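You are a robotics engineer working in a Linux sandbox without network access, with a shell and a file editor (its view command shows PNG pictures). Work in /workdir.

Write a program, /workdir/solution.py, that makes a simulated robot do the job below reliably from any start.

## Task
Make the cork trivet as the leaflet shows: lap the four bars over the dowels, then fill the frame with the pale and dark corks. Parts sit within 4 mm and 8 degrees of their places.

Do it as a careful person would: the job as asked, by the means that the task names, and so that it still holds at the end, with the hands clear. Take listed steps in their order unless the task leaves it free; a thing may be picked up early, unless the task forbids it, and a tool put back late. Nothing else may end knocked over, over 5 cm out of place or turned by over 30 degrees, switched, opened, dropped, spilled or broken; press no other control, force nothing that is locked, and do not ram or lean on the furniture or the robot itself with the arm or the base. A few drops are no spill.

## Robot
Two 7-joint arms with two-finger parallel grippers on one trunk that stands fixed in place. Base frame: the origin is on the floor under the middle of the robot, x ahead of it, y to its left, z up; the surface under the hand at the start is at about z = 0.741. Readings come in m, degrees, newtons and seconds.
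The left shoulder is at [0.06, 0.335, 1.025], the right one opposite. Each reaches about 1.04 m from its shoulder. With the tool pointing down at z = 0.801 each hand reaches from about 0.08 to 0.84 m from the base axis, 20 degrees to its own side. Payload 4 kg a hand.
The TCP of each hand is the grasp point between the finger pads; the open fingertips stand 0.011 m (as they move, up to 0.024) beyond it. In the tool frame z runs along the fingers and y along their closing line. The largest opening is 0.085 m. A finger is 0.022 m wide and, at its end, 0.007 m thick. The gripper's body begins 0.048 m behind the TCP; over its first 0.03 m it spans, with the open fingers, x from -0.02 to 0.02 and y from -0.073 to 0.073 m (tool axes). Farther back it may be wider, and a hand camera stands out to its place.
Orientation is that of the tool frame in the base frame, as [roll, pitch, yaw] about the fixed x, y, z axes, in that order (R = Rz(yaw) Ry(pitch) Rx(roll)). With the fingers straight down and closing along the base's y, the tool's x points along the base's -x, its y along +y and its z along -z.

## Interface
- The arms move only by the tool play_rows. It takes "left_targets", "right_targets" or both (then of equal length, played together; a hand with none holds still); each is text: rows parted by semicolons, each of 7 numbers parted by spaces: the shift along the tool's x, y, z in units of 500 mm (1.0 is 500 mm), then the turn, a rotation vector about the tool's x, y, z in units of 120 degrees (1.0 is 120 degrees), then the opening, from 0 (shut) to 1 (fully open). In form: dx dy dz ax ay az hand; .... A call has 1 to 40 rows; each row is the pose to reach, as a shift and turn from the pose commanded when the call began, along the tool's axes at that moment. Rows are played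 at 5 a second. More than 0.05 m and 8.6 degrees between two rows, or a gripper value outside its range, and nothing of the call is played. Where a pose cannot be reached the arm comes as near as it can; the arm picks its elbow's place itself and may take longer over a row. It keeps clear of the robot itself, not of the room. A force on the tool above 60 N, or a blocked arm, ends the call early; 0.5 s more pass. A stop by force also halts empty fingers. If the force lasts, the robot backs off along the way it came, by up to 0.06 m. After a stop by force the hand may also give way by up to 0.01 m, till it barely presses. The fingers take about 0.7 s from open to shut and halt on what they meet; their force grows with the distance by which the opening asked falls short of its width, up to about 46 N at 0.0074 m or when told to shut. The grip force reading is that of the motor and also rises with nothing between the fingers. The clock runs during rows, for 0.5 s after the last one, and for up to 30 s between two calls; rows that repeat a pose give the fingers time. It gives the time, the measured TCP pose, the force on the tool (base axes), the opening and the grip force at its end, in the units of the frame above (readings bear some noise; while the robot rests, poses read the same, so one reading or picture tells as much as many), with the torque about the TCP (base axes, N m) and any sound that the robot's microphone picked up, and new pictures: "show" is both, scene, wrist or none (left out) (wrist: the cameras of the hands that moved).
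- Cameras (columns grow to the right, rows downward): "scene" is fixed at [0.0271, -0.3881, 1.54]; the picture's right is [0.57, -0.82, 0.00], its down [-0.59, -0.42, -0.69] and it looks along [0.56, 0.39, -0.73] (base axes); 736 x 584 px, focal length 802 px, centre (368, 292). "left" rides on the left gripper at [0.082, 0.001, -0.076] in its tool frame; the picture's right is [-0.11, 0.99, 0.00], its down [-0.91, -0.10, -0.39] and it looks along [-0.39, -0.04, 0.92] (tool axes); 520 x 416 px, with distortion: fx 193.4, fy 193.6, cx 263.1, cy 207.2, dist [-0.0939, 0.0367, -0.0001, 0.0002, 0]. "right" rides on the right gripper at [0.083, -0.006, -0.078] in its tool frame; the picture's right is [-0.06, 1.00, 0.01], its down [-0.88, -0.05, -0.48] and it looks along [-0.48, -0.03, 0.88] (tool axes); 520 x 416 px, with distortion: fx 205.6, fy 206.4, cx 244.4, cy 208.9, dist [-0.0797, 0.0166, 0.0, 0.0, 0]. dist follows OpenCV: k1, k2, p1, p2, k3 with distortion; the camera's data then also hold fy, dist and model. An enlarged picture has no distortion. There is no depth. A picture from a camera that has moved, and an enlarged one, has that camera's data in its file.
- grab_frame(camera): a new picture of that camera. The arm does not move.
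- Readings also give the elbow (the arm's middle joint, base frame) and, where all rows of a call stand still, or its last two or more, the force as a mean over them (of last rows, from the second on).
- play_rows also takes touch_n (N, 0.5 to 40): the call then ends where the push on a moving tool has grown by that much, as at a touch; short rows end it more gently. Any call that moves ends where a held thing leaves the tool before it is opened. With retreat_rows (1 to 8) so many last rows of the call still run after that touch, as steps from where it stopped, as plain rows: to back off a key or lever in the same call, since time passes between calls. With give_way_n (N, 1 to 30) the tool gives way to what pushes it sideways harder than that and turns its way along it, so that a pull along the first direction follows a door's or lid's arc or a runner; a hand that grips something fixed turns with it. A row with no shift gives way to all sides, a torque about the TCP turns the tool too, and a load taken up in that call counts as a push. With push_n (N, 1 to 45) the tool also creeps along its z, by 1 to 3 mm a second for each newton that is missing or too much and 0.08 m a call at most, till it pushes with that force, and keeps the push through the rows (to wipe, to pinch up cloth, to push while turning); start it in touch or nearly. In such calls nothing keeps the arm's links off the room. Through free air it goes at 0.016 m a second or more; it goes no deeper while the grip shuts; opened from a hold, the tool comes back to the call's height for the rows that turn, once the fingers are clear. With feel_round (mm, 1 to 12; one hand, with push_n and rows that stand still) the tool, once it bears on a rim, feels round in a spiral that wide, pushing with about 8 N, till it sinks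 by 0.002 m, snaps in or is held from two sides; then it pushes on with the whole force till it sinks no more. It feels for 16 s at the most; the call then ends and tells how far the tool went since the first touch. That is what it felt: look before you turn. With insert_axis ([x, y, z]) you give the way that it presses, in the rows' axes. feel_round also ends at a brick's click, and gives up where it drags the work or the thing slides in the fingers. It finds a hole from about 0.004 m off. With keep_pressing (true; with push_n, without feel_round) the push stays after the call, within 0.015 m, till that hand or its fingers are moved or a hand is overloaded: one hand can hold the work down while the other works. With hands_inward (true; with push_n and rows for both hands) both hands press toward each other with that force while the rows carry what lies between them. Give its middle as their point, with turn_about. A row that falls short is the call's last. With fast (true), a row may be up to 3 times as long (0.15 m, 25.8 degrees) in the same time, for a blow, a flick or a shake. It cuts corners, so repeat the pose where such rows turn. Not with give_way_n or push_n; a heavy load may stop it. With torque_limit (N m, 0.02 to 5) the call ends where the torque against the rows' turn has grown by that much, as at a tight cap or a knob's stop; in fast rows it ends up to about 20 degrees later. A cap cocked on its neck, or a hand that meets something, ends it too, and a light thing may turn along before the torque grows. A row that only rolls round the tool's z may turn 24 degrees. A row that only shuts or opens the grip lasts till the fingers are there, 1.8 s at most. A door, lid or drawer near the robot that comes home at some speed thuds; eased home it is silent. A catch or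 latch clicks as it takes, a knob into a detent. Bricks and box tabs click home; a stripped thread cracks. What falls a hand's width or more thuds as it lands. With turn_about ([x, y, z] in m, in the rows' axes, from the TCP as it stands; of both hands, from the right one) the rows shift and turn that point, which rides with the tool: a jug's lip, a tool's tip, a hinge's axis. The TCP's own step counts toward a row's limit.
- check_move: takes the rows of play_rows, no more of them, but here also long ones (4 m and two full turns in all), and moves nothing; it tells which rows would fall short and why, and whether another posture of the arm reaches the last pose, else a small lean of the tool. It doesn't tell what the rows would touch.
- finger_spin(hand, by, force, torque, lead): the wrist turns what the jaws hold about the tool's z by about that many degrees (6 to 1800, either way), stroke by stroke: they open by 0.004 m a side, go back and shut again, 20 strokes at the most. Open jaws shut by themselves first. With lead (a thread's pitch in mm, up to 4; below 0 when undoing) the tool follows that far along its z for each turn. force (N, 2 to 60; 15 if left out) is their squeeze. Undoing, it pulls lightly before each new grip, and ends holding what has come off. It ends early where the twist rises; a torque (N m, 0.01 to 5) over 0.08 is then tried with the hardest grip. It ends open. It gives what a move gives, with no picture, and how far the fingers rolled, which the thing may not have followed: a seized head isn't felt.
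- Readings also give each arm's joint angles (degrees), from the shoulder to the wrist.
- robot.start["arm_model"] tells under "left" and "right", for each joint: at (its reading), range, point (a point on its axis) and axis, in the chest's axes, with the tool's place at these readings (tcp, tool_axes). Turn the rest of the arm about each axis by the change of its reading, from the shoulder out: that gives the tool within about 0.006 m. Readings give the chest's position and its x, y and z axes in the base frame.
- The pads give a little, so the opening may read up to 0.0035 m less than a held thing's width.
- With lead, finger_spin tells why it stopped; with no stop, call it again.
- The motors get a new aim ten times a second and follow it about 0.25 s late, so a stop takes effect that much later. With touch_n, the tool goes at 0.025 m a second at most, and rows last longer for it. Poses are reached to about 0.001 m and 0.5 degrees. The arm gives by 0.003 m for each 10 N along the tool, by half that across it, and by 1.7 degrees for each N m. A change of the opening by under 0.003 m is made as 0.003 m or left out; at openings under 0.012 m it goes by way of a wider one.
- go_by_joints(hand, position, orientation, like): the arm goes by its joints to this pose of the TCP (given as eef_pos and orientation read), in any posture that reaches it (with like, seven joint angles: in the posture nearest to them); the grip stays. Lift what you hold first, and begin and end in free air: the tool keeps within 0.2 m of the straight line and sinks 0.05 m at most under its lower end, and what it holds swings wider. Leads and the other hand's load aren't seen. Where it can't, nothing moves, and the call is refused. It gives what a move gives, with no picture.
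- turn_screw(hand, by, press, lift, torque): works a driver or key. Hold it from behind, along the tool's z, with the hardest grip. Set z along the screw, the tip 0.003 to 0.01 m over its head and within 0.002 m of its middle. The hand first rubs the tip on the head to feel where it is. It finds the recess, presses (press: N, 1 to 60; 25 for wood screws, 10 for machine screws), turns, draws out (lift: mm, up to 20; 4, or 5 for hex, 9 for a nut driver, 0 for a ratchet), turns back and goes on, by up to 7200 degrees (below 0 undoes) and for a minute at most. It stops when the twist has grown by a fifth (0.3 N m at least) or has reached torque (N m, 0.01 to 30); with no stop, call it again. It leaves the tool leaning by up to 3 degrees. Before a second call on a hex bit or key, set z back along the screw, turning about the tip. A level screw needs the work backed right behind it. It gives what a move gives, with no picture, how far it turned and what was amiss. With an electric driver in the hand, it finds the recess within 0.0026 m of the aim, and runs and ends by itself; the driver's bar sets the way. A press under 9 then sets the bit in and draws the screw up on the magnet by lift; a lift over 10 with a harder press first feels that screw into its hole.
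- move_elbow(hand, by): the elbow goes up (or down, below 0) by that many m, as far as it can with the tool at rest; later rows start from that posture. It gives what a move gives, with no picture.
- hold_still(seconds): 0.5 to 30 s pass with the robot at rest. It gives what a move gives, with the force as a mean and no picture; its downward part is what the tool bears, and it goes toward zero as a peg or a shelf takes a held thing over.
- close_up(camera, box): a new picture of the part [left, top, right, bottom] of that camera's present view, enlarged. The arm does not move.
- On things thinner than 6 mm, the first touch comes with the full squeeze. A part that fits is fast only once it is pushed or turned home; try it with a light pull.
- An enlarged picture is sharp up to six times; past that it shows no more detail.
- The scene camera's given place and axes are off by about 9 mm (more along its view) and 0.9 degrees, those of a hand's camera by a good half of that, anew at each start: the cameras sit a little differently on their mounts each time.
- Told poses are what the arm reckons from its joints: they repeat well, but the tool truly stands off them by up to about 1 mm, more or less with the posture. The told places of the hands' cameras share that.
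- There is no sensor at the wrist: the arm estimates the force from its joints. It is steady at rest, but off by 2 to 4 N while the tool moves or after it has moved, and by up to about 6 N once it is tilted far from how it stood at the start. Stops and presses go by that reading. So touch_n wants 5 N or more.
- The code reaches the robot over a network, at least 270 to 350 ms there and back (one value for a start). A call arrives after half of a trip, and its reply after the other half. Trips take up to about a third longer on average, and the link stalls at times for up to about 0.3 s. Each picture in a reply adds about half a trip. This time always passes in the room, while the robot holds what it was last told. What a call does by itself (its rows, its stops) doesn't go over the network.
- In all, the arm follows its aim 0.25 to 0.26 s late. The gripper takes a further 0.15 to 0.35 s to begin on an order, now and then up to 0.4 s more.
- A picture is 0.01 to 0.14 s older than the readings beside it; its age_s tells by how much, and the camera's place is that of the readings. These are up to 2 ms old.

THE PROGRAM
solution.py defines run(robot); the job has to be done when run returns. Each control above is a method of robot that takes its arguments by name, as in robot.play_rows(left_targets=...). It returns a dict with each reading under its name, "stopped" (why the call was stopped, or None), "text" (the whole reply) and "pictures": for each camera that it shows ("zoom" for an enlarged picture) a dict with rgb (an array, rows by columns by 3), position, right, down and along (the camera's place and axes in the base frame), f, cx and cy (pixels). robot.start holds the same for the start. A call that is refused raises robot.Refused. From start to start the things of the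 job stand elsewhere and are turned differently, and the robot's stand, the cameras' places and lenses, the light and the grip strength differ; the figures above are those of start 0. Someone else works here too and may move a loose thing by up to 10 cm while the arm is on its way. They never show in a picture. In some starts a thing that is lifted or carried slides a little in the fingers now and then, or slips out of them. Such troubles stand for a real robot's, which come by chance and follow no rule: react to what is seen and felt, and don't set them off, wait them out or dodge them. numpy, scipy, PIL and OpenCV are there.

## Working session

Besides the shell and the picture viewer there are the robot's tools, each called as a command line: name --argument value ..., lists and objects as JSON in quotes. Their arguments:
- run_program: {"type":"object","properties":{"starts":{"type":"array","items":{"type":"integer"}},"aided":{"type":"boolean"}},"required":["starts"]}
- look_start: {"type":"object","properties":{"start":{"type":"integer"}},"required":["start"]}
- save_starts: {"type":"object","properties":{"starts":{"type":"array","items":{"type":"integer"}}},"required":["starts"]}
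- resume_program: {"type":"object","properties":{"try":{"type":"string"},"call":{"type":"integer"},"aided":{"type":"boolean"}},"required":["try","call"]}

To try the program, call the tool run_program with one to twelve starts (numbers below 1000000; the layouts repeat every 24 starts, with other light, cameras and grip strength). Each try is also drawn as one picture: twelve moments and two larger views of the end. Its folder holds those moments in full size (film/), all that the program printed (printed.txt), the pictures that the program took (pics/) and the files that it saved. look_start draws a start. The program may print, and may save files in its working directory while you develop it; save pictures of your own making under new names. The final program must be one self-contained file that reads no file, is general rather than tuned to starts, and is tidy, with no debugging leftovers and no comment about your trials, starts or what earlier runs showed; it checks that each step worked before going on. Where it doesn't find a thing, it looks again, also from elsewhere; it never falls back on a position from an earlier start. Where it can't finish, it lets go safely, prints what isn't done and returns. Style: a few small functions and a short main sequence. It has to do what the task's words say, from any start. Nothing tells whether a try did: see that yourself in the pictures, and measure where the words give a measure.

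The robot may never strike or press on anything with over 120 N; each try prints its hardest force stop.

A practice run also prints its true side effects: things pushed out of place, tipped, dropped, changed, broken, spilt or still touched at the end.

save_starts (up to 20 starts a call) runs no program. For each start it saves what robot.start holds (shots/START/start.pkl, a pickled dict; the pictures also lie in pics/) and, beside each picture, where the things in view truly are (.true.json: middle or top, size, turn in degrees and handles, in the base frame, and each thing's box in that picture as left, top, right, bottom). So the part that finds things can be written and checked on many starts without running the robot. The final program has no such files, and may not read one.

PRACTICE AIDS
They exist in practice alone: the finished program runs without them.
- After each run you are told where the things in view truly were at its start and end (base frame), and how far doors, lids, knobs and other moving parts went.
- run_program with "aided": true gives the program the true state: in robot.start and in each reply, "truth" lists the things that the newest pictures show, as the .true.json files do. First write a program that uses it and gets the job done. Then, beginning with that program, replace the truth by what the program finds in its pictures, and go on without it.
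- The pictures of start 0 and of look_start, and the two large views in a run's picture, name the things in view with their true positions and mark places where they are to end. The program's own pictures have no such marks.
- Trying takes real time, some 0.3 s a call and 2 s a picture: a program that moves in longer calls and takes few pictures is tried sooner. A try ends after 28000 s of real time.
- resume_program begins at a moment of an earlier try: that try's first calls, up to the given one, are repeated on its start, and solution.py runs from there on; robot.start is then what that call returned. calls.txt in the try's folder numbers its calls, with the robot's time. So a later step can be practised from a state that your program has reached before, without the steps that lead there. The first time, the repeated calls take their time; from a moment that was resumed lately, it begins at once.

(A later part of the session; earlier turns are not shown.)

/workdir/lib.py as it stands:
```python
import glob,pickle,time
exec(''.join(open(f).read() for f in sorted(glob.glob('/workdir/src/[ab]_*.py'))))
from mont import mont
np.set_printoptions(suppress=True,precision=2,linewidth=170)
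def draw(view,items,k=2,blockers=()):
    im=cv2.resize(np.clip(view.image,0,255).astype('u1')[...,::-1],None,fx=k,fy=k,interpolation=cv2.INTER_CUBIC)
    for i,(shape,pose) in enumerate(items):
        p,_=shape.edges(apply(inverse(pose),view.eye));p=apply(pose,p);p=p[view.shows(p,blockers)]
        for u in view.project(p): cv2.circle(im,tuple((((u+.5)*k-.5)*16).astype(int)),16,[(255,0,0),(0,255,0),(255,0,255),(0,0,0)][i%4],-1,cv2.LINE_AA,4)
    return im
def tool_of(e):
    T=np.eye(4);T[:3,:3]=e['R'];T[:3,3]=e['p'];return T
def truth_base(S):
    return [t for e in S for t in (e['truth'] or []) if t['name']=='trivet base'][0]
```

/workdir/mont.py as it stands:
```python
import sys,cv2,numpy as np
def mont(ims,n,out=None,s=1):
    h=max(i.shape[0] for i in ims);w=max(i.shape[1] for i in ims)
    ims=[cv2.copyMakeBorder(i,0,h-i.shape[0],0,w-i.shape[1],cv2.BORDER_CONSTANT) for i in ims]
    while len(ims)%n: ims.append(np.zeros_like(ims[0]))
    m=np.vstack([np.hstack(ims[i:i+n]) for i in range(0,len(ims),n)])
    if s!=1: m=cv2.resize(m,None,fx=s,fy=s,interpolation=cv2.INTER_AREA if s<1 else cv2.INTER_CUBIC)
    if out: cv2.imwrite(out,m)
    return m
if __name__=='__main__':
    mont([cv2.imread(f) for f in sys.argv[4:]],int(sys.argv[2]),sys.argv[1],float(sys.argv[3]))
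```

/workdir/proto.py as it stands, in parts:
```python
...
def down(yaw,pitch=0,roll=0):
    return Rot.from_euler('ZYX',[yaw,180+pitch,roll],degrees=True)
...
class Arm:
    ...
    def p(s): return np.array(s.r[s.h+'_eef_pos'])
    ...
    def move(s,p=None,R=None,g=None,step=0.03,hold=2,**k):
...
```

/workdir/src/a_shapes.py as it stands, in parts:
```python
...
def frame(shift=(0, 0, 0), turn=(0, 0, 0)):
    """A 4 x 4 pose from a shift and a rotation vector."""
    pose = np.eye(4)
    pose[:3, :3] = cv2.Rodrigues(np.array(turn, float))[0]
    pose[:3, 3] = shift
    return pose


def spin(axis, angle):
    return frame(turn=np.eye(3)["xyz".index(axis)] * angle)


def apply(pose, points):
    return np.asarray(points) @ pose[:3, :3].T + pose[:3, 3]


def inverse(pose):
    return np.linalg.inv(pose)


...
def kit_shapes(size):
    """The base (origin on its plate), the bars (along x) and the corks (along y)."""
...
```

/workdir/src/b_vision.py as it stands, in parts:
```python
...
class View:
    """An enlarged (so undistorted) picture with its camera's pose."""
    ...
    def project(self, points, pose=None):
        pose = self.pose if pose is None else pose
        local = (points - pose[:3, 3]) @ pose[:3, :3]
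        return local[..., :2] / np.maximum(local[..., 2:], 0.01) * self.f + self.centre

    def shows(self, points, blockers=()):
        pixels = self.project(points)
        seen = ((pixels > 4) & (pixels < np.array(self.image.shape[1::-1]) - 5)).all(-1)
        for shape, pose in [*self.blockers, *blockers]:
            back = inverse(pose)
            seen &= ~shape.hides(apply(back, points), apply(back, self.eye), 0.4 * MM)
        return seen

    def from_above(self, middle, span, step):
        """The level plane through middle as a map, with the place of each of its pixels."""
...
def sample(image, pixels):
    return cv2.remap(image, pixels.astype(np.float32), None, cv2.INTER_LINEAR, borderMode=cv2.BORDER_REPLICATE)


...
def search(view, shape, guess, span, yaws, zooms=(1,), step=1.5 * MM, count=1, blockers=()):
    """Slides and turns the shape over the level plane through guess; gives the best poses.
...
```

View /workdir/tmp/m1.png

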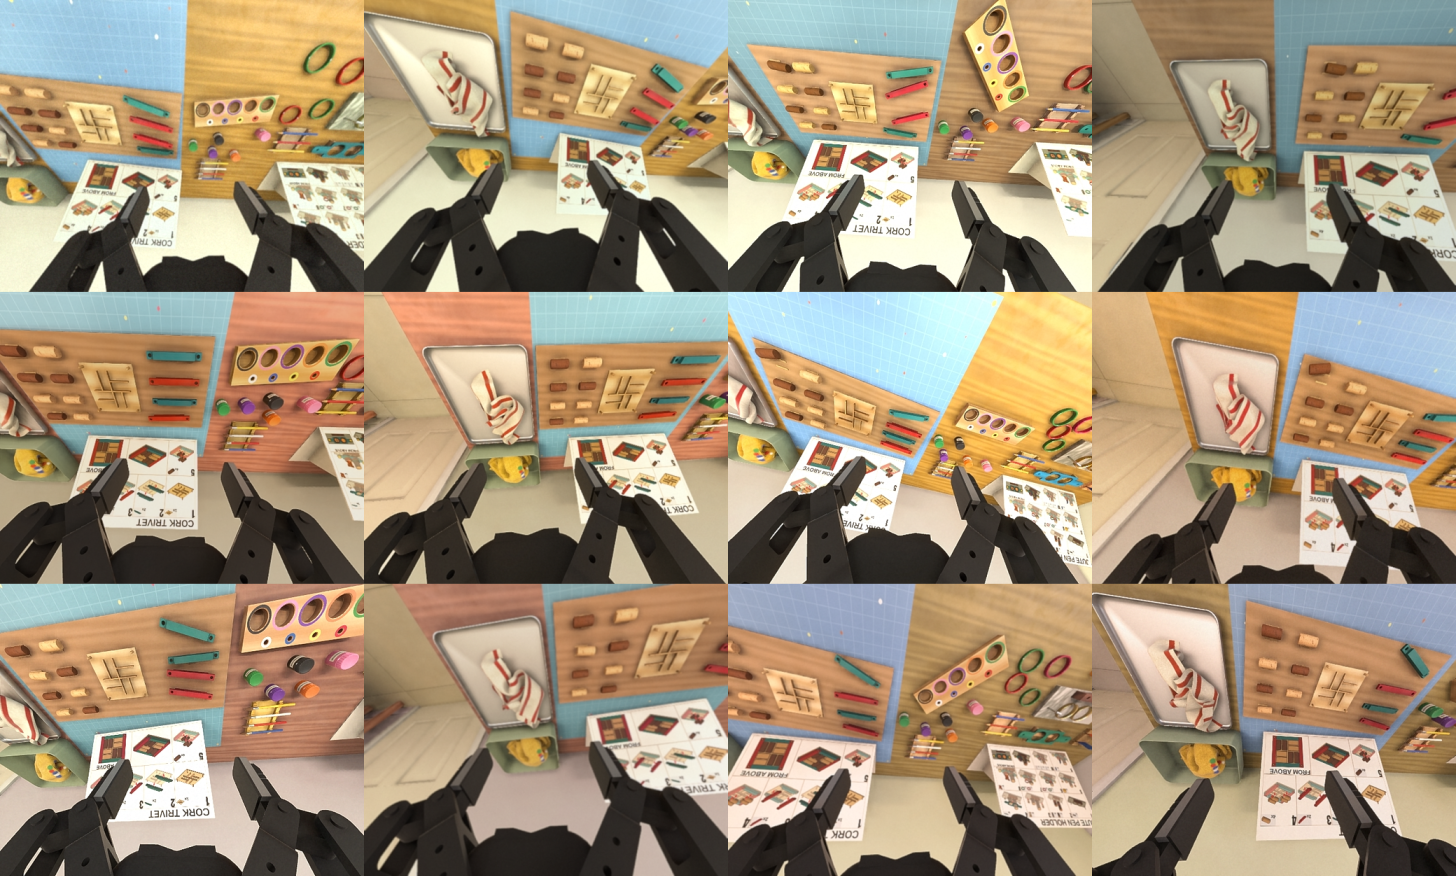

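View /workdir/tmp/m2.png

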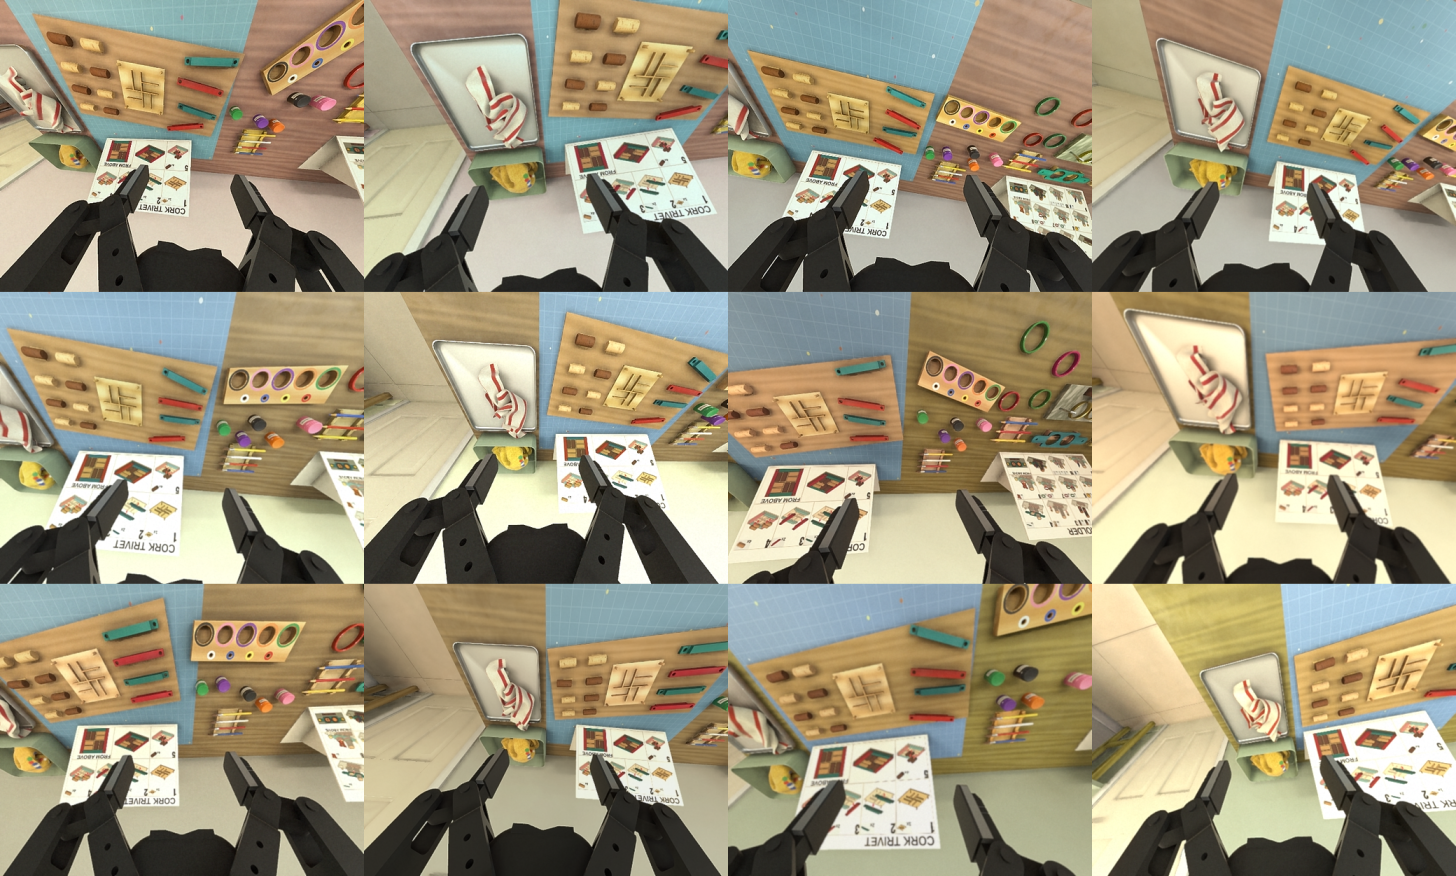

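```bash
cd /workdir && cat > t_dim.py <<'E'
from lib import *
S=pickle.load(open('runs/005_start0/log.pkl','rb'))
B=truth_base(S);print(B)
size=0.1424/SIDE;K=kit_shapes(size)
m=np.eye(4)
for i,e in enumerate(S): print(i,e['tag'],e['hand'],e['pic']['rgb'].shape,int(e['pic']['f']),end=' | ')
mont([e['pic']['rgb'][...,::-1] for e in S[:16]],4,'tmp/m1.png',0.7)
E
python t_dim.py
```

```text
{'name': 'trivet base', 'centre': [0.614, -0.06, 0.759], 'size': [0.142, 0.142, 0.024], 'yaw': -101.0, 'tilt': 0, 'foot_top_z': [0.747, 0.771]}
0 base left (417, 520, 3) 402 | 1 detail left (417, 520, 3) 749 | 2 detail left (417, 520, 3) 804 | 3 detail left (417, 520, 3) 861 | 4 bar left (417, 520, 3) 301 | 5 barend left (417, 520, 3) 811 | 6 barend left (417, 520, 3) 940 | 7 bar left (417, 520, 3) 322 | 8 barend left (417, 520, 3) 884 | 9 barend left (417, 520, 3) 911 | 10 bar left (417, 520, 3) 306 | 11 barend left (417, 520, 3) 820 | 12 barend left (417, 520, 3) 942 | 13 bar left (417, 520, 3) 329 | 14 barend left (417, 520, 3) 904 | 15 barend left (417, 520, 3) 911 | 16 base right (417, 520, 3) 343 | 17 base right (417, 520, 3) 314 | 18 base right (417, 520, 3) 343 | 19 base right (417, 520, 3) 446 | 20 base right (417, 520, 3) 319 | 21 cork right (417, 520, 3) 771 | 22 held right (417, 520, 3) 186 | 23 over right (417, 520, 3) 297 | 24 after right (417, 520, 3) 372 | 25 cork right (417, 520, 3) 771 | 26 held right (417, 520, 3) 186 | 27 over right (417, 520, 3) 273 | 28 after right (417, 520, 3) 312 | 29 cork right (417, 520, 3) 771 | 30 held right (417, 520, 3) 186 | 31 over right (417, 520, 3) 295 | 32 after right (417, 520, 3) 374 | 33 cork right (417, 520, 3) 771 | 34 held right (417, 520, 3) 186 | 35 over right (417, 520, 3) 274 | 36 after right (417, 520, 3) 311 | 
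```

View /workdir/tmp/m1.png

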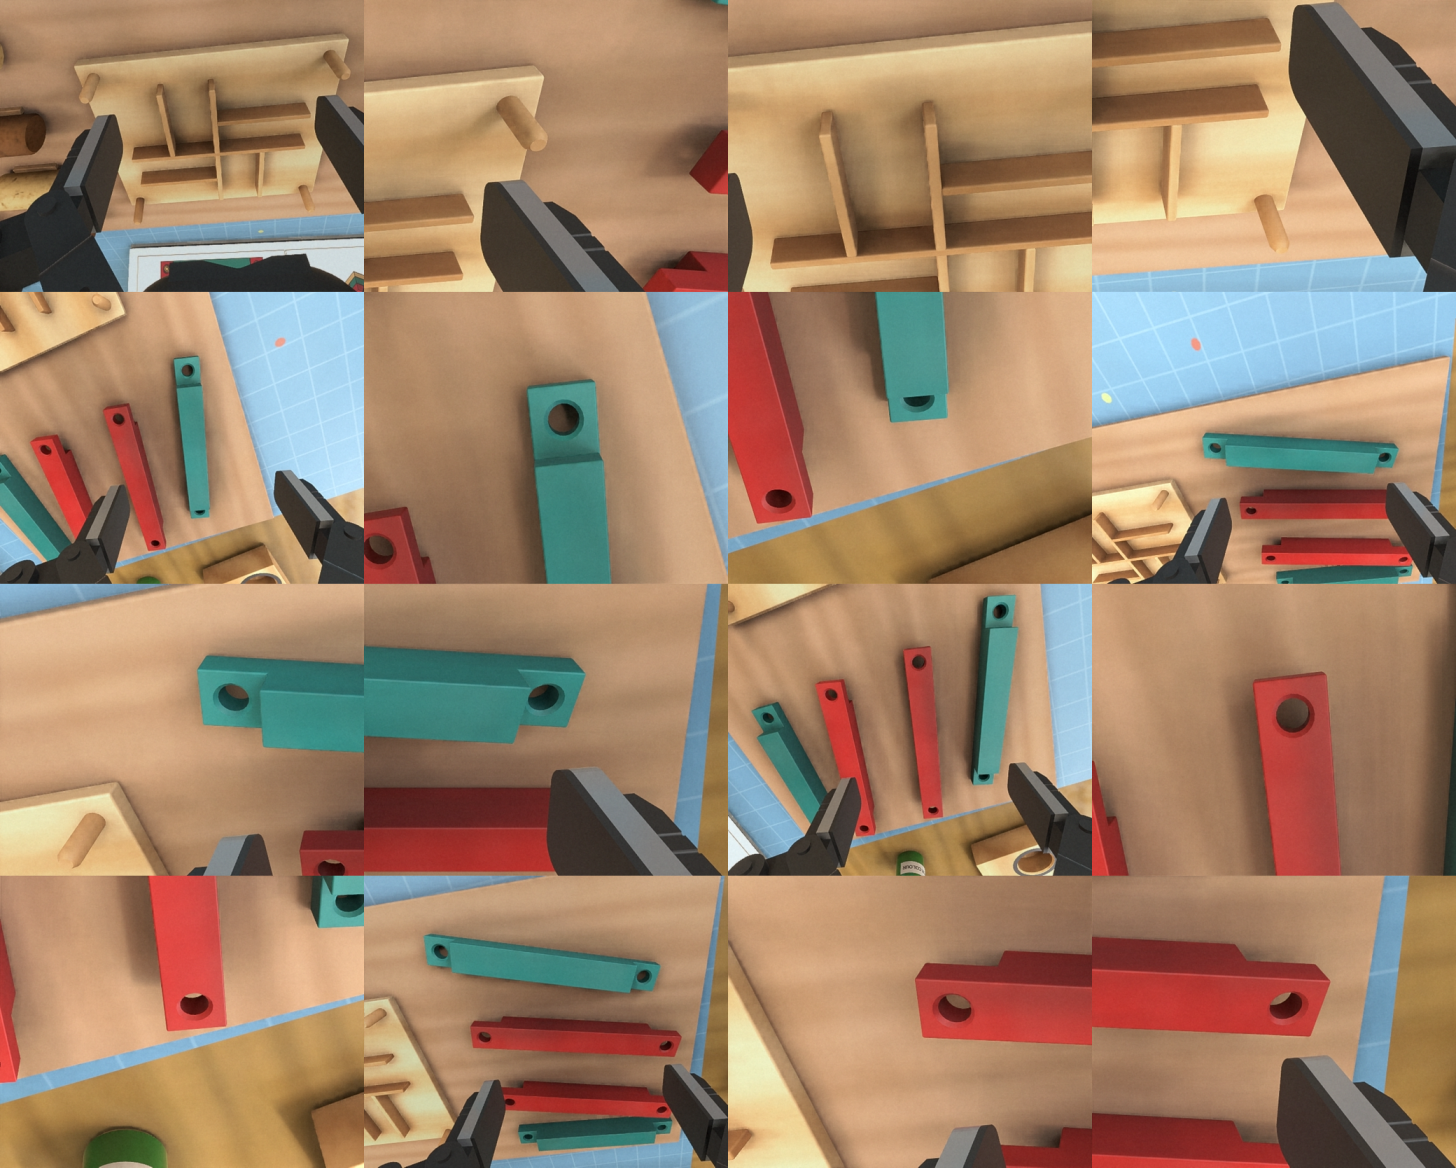

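```bash
cd /workdir && cat > t_dim.py <<'E'
from lib import *
S=pickle.load(open('runs/005_start0/log.pkl','rb'))
B=truth_base(S)
size=0.1424/SIDE;K=kit_shapes(size)
ims=[]
b=frame((*B['centre'][:2],0.747+PLATE*size))@spin('z',(B['yaw']+90)*DEG)
v=View(S[0]['pic']);g=search(v,K['base'],b,0.03,np.arange(-3,4,1.5)*DEG,np.arange(0.82,1.2,0.025))[0];b,u=fit(v,K['base'],g,(3,3,8,2,2,2));print(u)
for i in (1,3):
    v=View(S[i]['pic']);ims.append(draw(v,[(K['base'],b)],2))
T=[t for t in S[4]['truth'] if 'bar' in t['name']]
for i,kind,j,ends in((7,'teal',0,(8,9)),(13,'red',0,(14,15))):
    t=sorted([t for t in T if kind in t['name']],key=lambda t:t['centre'][0])[0]
    v=View(S[i]['pic']);g=frame(t['centre'])@spin('z',t['yaw']*DEG)
    g=search(v,K[kind],g,0.02,np.arange(-3,4,1.5)*DEG,np.arange(0.9,1.1,0.025))[0];p,u=fit(v,K[kind],g,(3,3,8,2,2,2));print(u,(p[:3,3]-t['centre'])*1e3)
    for e in ends: ims.append(draw(View(S[e]['pic']),[(K[kind],p)],2))
mont(ims,2,'tmp/m1.png',0.7)
E
python t_dim.py
```

```text
0.8426271779281974
0.8316128222353837 [  2.9    5.03 -13.84]
0.8315482644857094 [  2.56   4.94 -13.65]
```

View /workdir/tmp/m1.png

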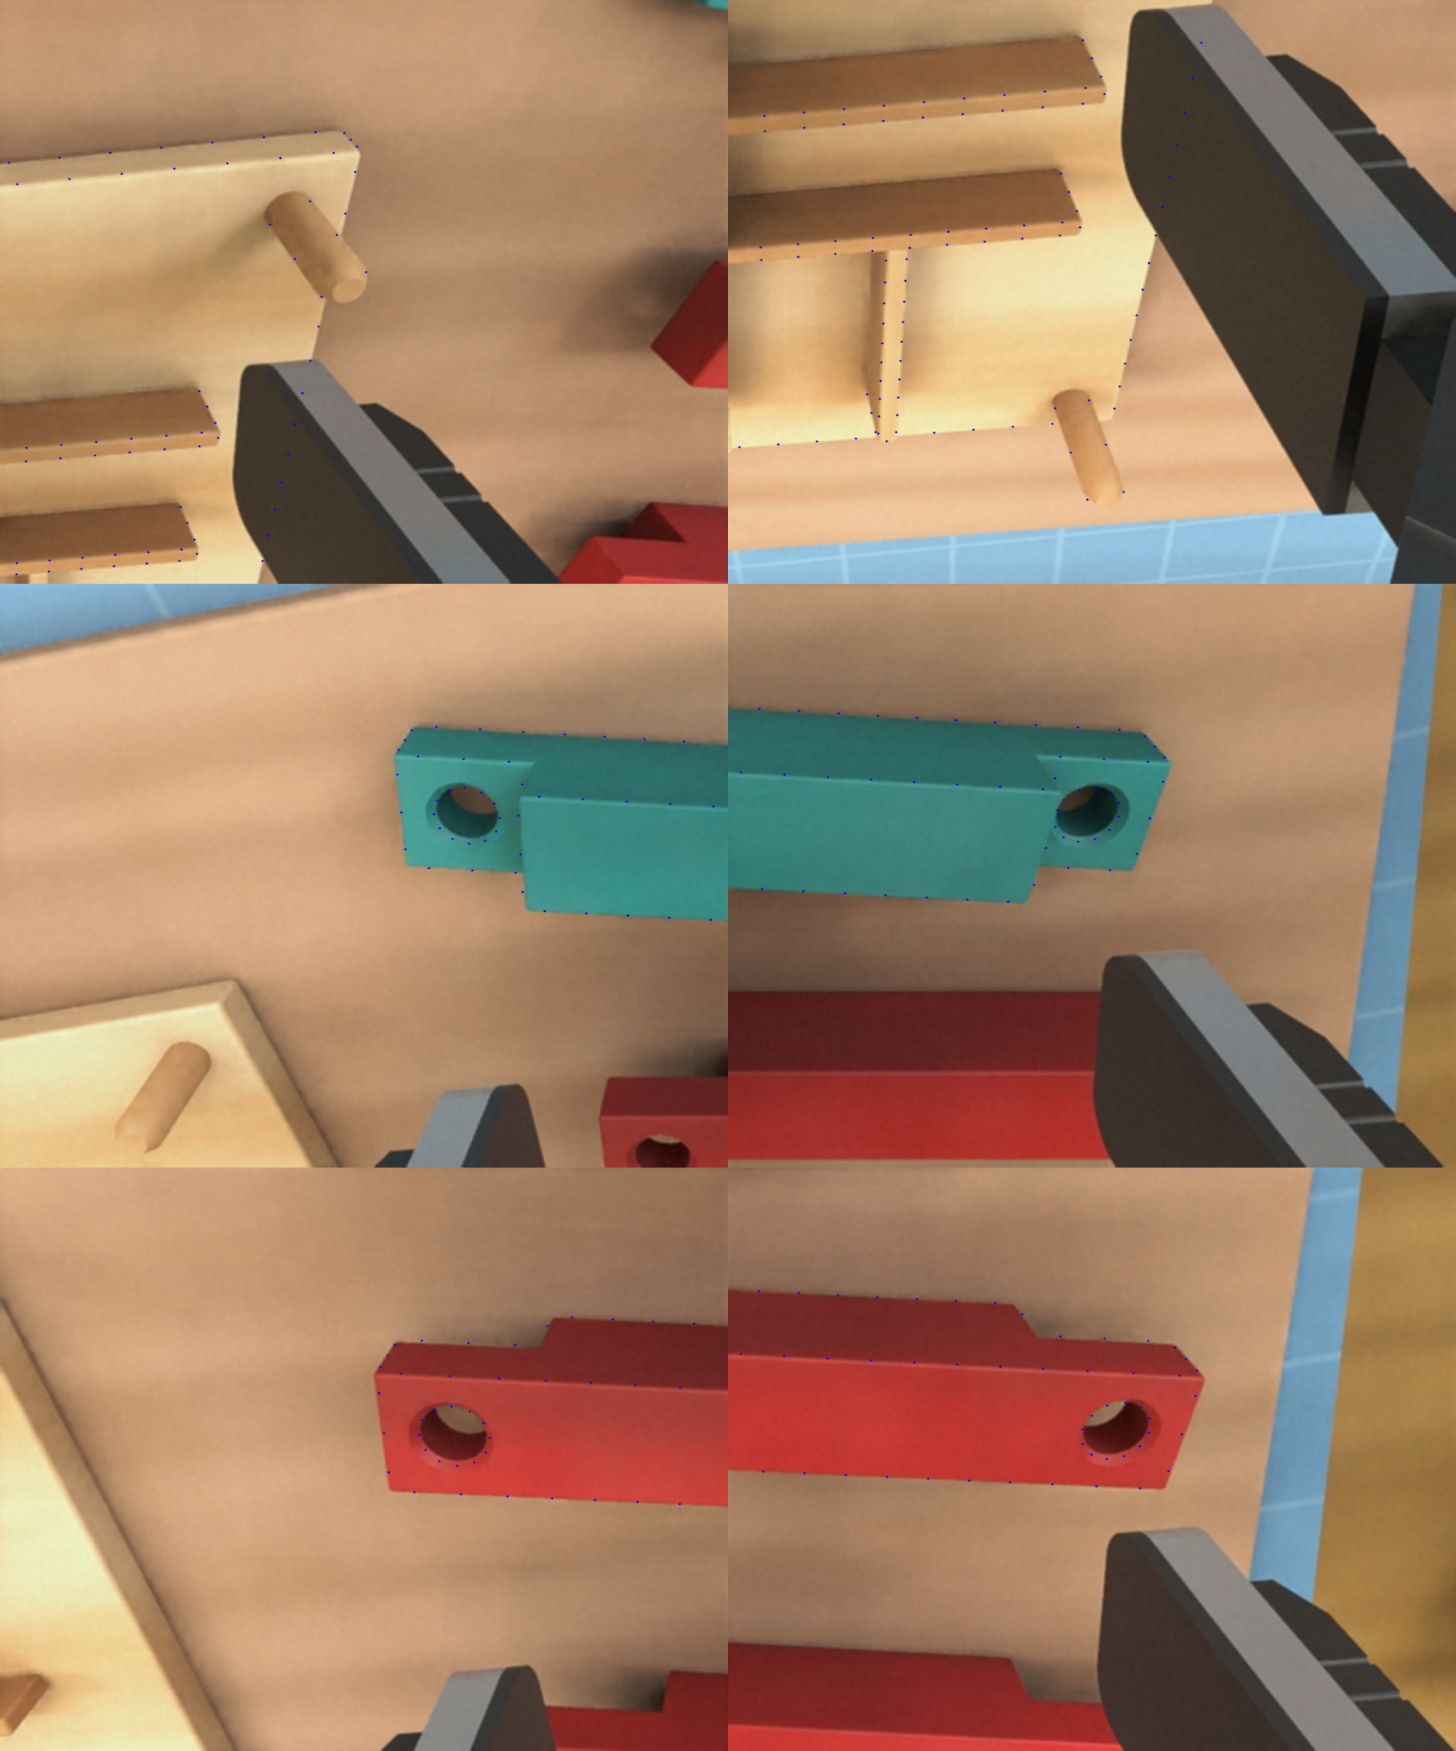

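```bash
cd /workdir && cat > t_col.py <<'E'
from lib import *
CAL=pickle.load(open('tmp/cal.pkl','rb'))
R={};ims=[]
def feat(c):
    l=np.log(c+8);return np.stack([l.mean(-1),l[...,0]-l[...,1],l[...,1]-l[...,2]],-1)
for s in range(24,36):
    S=pickle.load(open(f'runs/006_start{s}/log.pkl','rb'))
    for h,k in(('left',0),('right',1)):
        m,base,size=CAL[s,h];v=View(S[k]['pic'],m)
        top,pl=v.from_above(base[:3,3]+[0,0,0.005],(0.2,0.36),0.0015)
        loc=apply(inverse(base),pl);ok=v.shows(pl.reshape(-1,3)).reshape(pl.shape[:2])
        bm=(abs(loc[...,0])<0.12)&(abs(loc[...,1])<0.25)&(abs(loc[...,:2]).max(-1)>0.085)&ok
        board=np.median(top[bm],0);plate=np.median(top[abs(loc[...,:2]).max(-1)<0.06],0)
        R.setdefault('board',[]).append(feat(board));R.setdefault('plate',[]).append(feat(plate)-feat(board))
        for t in S[k]['truth']:
            n=t['name'].split()[0]
            if n in BARS+CORKS and('bar' in t['name'] or 'cork' in t['name']):
                P=frame(t['centre'])@spin('z',t['yaw']*DEG);pts=apply(P,[(x,y,0) for x in np.linspace(-.3,.3,7)*t['size'][0] for y in(-.004,0,.004)])
                if v.shows(pts).all(): R.setdefault(n,[]).append(feat(np.median(sample(v.image,v.project(pts)[None])[0],0))-feat(board))
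        if h=='right': ims.append((top*ok[...,None]).astype('u1')[::-1,::-1,::-1])
for n,a in R.items(): a=np.array(a);print(n,len(a),'mean',a.mean(0),'sd',a.std(0),'min',a.min(0),'max',a.max(0))
mont(ims,3,'tmp/m1.png',1)
E
python t_col.py
```

```text
board 24 mean [4.93 0.26 0.4 ] sd [0.08 0.05 0.05] min [4.8  0.2  0.33] max [5.12 0.35 0.49]
plate 24 mean [ 0.18 -0.05  0.05] sd [0.07 0.02 0.05] min [ 0.04 -0.08 -0.06] max [0.32 0.01 0.13]
teal 39 mean [-0.25 -0.87 -0.3 ] sd [0.11 0.08 0.07] min [-0.43 -1.01 -0.43] max [-0.03 -0.72 -0.16]
red 41 mean [-0.42  0.81 -0.23] sd [0.09 0.09 0.16] min [-0.63  0.58 -0.46] max [-0.21  0.99  0.2 ]
pale 91 mean [ 0.31 -0.07  0.02] sd [0.05 0.03 0.06] min [ 0.17 -0.16 -0.1 ] max [ 0.42 -0.    0.17]
dark 92 mean [-0.37  0.2   0.08] sd [0.07 0.02 0.08] min [-0.57  0.15 -0.07] max [-0.26  0.26  0.29]
```

View /workdir/tmp/m1.png

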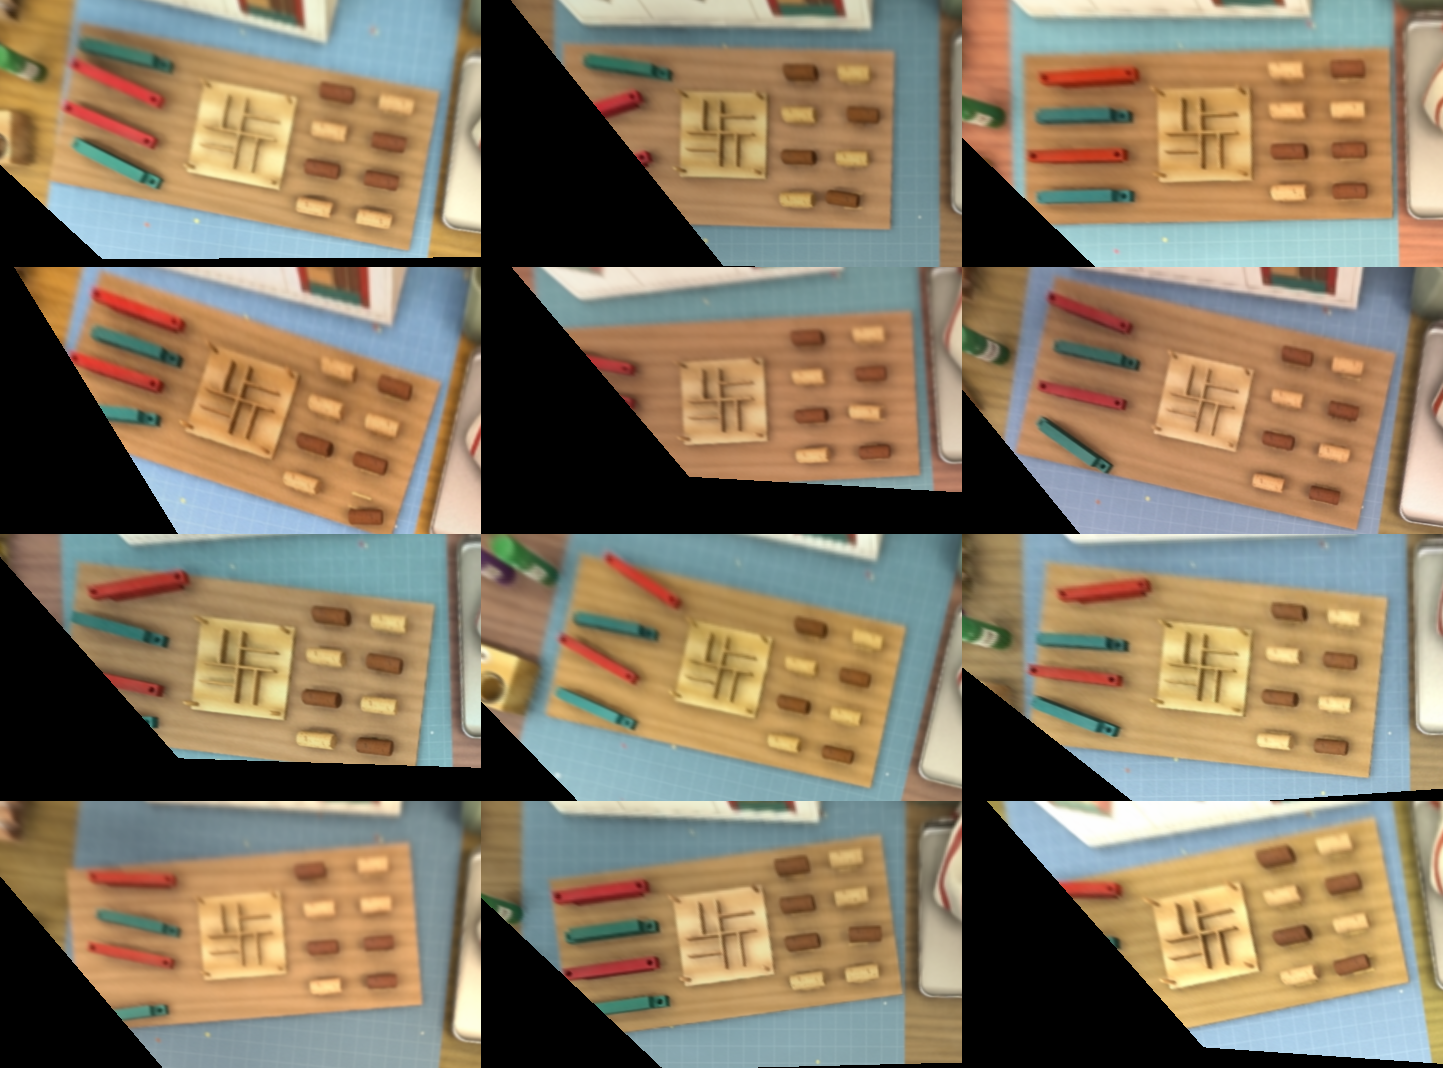

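```bash
cd /workdir && cat > t_exp.py <<'E'
from lib import *
CAL=pickle.load(open('tmp/cal.pkl','rb'))
for s in range(24,30):
    S=pickle.load(open(f'runs/006_start{s}/log.pkl','rb'))
    for h,ks in(('left',[0,2,3,4,5,6]),('right',[1,7,8,9,10,11])):
        m,base,size=CAL[s,h];o=[]
        for k in ks:
            v=View(S[k]['pic'],m);top,pl=v.from_above(base[:3,3],0.045,0.002);o.append(np.median(top.reshape(-1,3),0).astype(int))
        print(s,h,*o)
S=pickle.load(open('runs/005_start0/log.pkl','rb'))
mont([e['pic']['rgb'][...,::-1] for e in S[16:36]],5,'tmp/m1.png',0.56)
E
python t_exp.py
```

```text
24 left [216 181 119] [191 161 104] [211 176 113] [196 163 105] [195 163 106] [206 173 113]
24 right [214 179 115] [225 189 123] [238 199 127] [224 187 121] [230 193 125] [229 191 123]
25 left [229 189 115] [197 162  98] [201 164  97] [197 161  97] [211 173 106] [212 173 105]
25 right [172 139  84] [172 138  83] [169 134  78] [185 150  90] [188 152  92] [188 152  92]
26 left [181 134  77] [191 140  81] [200 148  84] [185 137  79] [209 157  93] [194 145  85]
26 right [194 147  85] [194 146  83] [176 131  72] [185 138  78] [203 154  89] [200 150  85]
27 left [204 154  92] [234 176 107] [231 172 102] [204 152  89] [224 168 101] [234 177 107]
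27 right [178 126  73] [209 151  89] [207 145  83] [211 149  86] [227 164  97] [216 154  90]
28 left [209 165 111] [208 165 111] [215 168 112] [227 179 121] [242 196 133] [214 169 114]
28 right [180 137  91] [214 163 110] [191 144  93] [206 157 104] [198 151 101] [214 163 109]
29 left [214 162 113] [211 159 110] [237 180 124] [203 153 106] [248 195 136] [244 189 132]
29 right [209 158 109] [218 165 115] [231 173 118] [219 165 114] [214 162 112] [238 181 125]
```

View /workdir/tmp/m1.png

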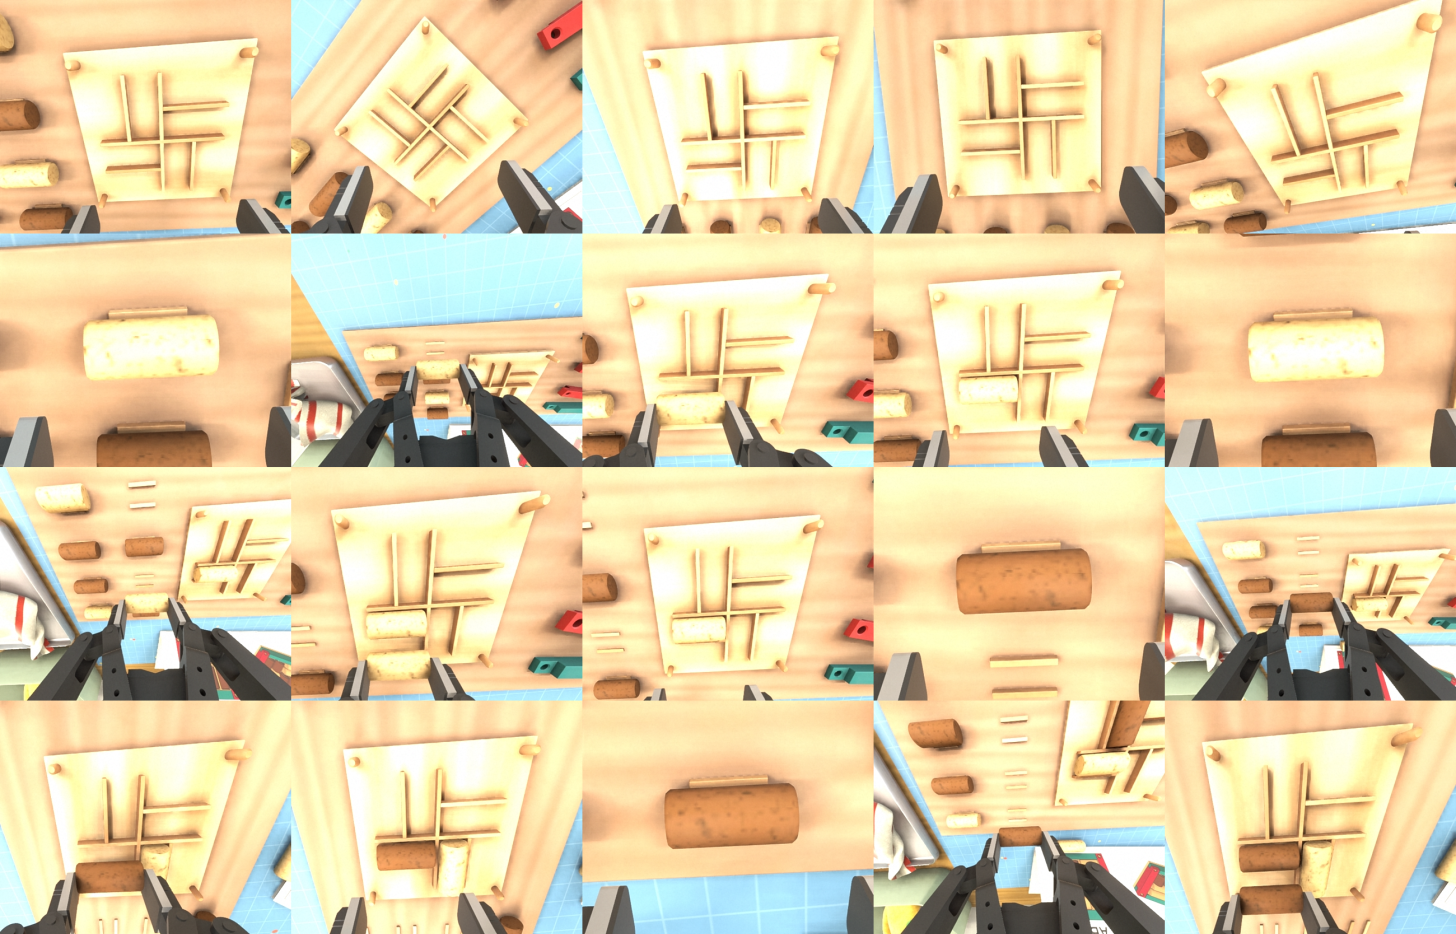

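```bash
cd /workdir && python - <<'E'
import pickle
s=pickle.load(open('shots/0/start.pkl','rb'))
print([k for k in s])
for h in('left','right'):
    m=s['arm_model'][h]
    print(h,m if len(str(m))<1500 else str(m)[:1500])
E
cat proto.py > solution.py; cat >> solution.py <<'E'
import io,contextlib
def main(robot):
    f=open('dbg.txt','w')
    with contextlib.redirect_stdout(f):
        l,r=Arm(robot,'left'),Arm(robot,'right')
        for a,o,s in((l,r,1),(r,l,-1)):
            o.move([0.4,-s*0.38,1.03],down(-s*40),step=0.045)
            for p in([0.5,s*0.3,0.9],[0.62,0,0.9]):
                for yaw in(0,-20,-40,-60,0,45,90,120,150,180,90,0):
                    R=down(s*yaw);d=a.R.inv().apply(np.array(p)-a.p); w=(a.R.inv()*R).as_rotvec(degrees=True)
                    c=robot.check_move(**{a.h+'_targets':' '.join('%.6f'%v for v in [*(d/0.5),*(w/120),1])})
                    print('CHECK',p,yaw,{k:v for k,v in c.items() if k not in('pictures',)})
                    a.move(p,R,step=0.045)
    f.close()
E
```

```text
['stopped', 'text', 'time_s', 'left_eef_pos', 'left_orientation', 'left_wrist_force', 'left_ft_torque', 'left_width', 'left_grip_force', 'left_joint angles', 'left_elbow', 'right_eef_pos', 'right_orientation', 'right_wrist_force', 'right_ft_torque', 'right_width', 'right_grip_force', 'right_joint angles', 'right_elbow', 'chest position', 'chest axes', 'pictures', 'arm_model']
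left {'at': [-4.29, 31.38, -43.01, 73.64, 20.95, 82.75, 142.93], 'range': [[-175.0, 175.0], [-126.0, 126.0], [-175.0, 175.0], [2.0, 145.0], [-175.0, 175.0], [-117.0, 117.0], [-175.0, 175.0]], 'point': [[0.06, 0.33, -0.1284], [0.0596, 0.3354, 0.0], [0.1684, 0.3499, 0.1796], [0.2743, 0.3532, 0.3615], [0.4361, 0.2238, 0.3377], [0.52, 0.1605, 0.3245], [0.52, 0.1601, 0.157]], 'axis': [[0.0, 0.0, -1.0], [-0.0748, 0.9972, 0.0], [0.5193, 0.0389, 0.8537], [0.526, 0.7728, -0.3552], [0.7926, -0.5968, -0.1249], [0.6015, 0.7989, -0.0006], [0.0007, -0.0012, -1.0]], 'slides': [False, False, False, False, False, False, False], 'tcp': [0.5201, 0.16, 0.015], 'tool_axes': [[-1.0, -0.0016, -0.0007], [-0.0016, 1.0, -0.0012], [0.0007, -0.0012, -1.0]]}
right {'at': [-54.13, 26.31, -83.11, 86.26, 26.11, 90.28, 151.97], 'range': [[-175.0, 175.0], [-126.0, 126.0], [-175.0, 175.0], [2.0, 145.0], [-175.0, 175.0], [-117.0, 117.0], [-175.0, 175.0]], 'point': [[0.06, -0.33, -0.1284], [0.0556, -0.3332, 0.0], [0.1051, -0.4125, 0.1886], [0.1571, -0.483, 0.38], [0.3383, -0.3799, 0.3839], [0.4317, -0.33, 0.3845], [0.4317, -0.3298, 0.2171]], 'axis': [[0.0, 0.0, 1.0], [0.8103, 0.586, 0.0], [-0.2597, 0.3592, -0.8964], [-0.4243, 0.7914, 0.4401], [-0.8826, -0.4701, -0.0055], [-0.4701, 0.8826, 0.0], [-0.0005, -0.0002, 1.0]], 'slides': [False, False, False, False, False, False, False], 'tcp': [0.4318, -0.3298, 0.075], 'tool_axes': [[-1.0, -0.0003, -0.0005], [-0.0003, 1.0, 0.0002], [0.0005, 0.0002, -1.0]]}
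```

run_program --starts '[0]'

```text
start 0: the program ran to its end; ended at 147 s after 98 calls; force stops 0; side effects: none; picture: runs/007_start0/film.png
truly, at the start (base frame, m): trivet base middle [0.614, -0.06, 0.759], turned -101.0 degrees; teal frame bar middle [0.571, 0.13, 0.756], turned -116.0 degrees; teal frame bar middle [0.734, 0.118, 0.756], turned 76.0 degrees; red frame bar middle [0.626, 0.133, 0.756], turned 67.0 degrees; red frame bar middle [0.688, 0.123, 0.756], turned -114.0 degrees; pale cork middle [0.505, -0.172, 0.759], turned -101.0 degrees; pale cork middle [0.488, -0.259, 0.759], turned 79.0 degrees; dark cork middle [0.675, -0.204, 0.759], turned 79.0 degrees; dark cork middle [0.602, -0.281, 0.759], turned 79.0 degrees; pale cork middle [0.618, -0.194, 0.759], turned -101.0 degrees; pale cork middle [0.658, -0.292, 0.759], turned 79.0 degrees; dark cork middle [0.562, -0.183, 0.759], turned -101.0 degrees; dark cork middle [0.545, -0.27, 0.759], turned 79.0 degrees; green poster colour jar middle [0.714, 0.266, 0.763], turned -76.0 degrees; project board middle [0.614, -0.06, 0.745], turned -101.0 degrees; paint caddy middle [0.608, 0.394, 0.753], turned -91.0 degrees
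truly, at the end (base frame, m): trivet base middle [0.614, -0.06, 0.759], turned -101.0 degrees; teal frame bar middle [0.571, 0.13, 0.756], turned -116.0 degrees; teal frame bar middle [0.734, 0.118, 0.756], turned 76.0 degrees; red frame bar middle [0.626, 0.133, 0.756], turned 67.0 degrees; red frame bar middle [0.688, 0.123, 0.756], turned -114.0 degrees; pale cork middle [0.505, -0.172, 0.759], turned -101.0 degrees; pale cork middle [0.488, -0.259, 0.759], turned 79.0 degrees; dark cork middle [0.675, -0.204, 0.759], turned 79.0 degrees; dark cork middle [0.602, -0.281, 0.759], turned 79.0 degrees; pale cork middle [0.618, -0.194, 0.759], turned -101.0 degrees; pale cork middle [0.658, -0.292, 0.759], turned 79.0 degrees; dark cork middle [0.562, -0.183, 0.759], turned -101.0 degrees; dark cork middle [0.545, -0.27, 0.759], turned 79.0 degrees; project board middle [0.614, -0.06, 0.745], turned -101.0 degrees; trivet leaflet middle [0.9, -0.01, 0.869], turned -104.0 degrees; green poster colour jar middle [0.714, 0.266, 0.763], turned -76.0 degrees
```

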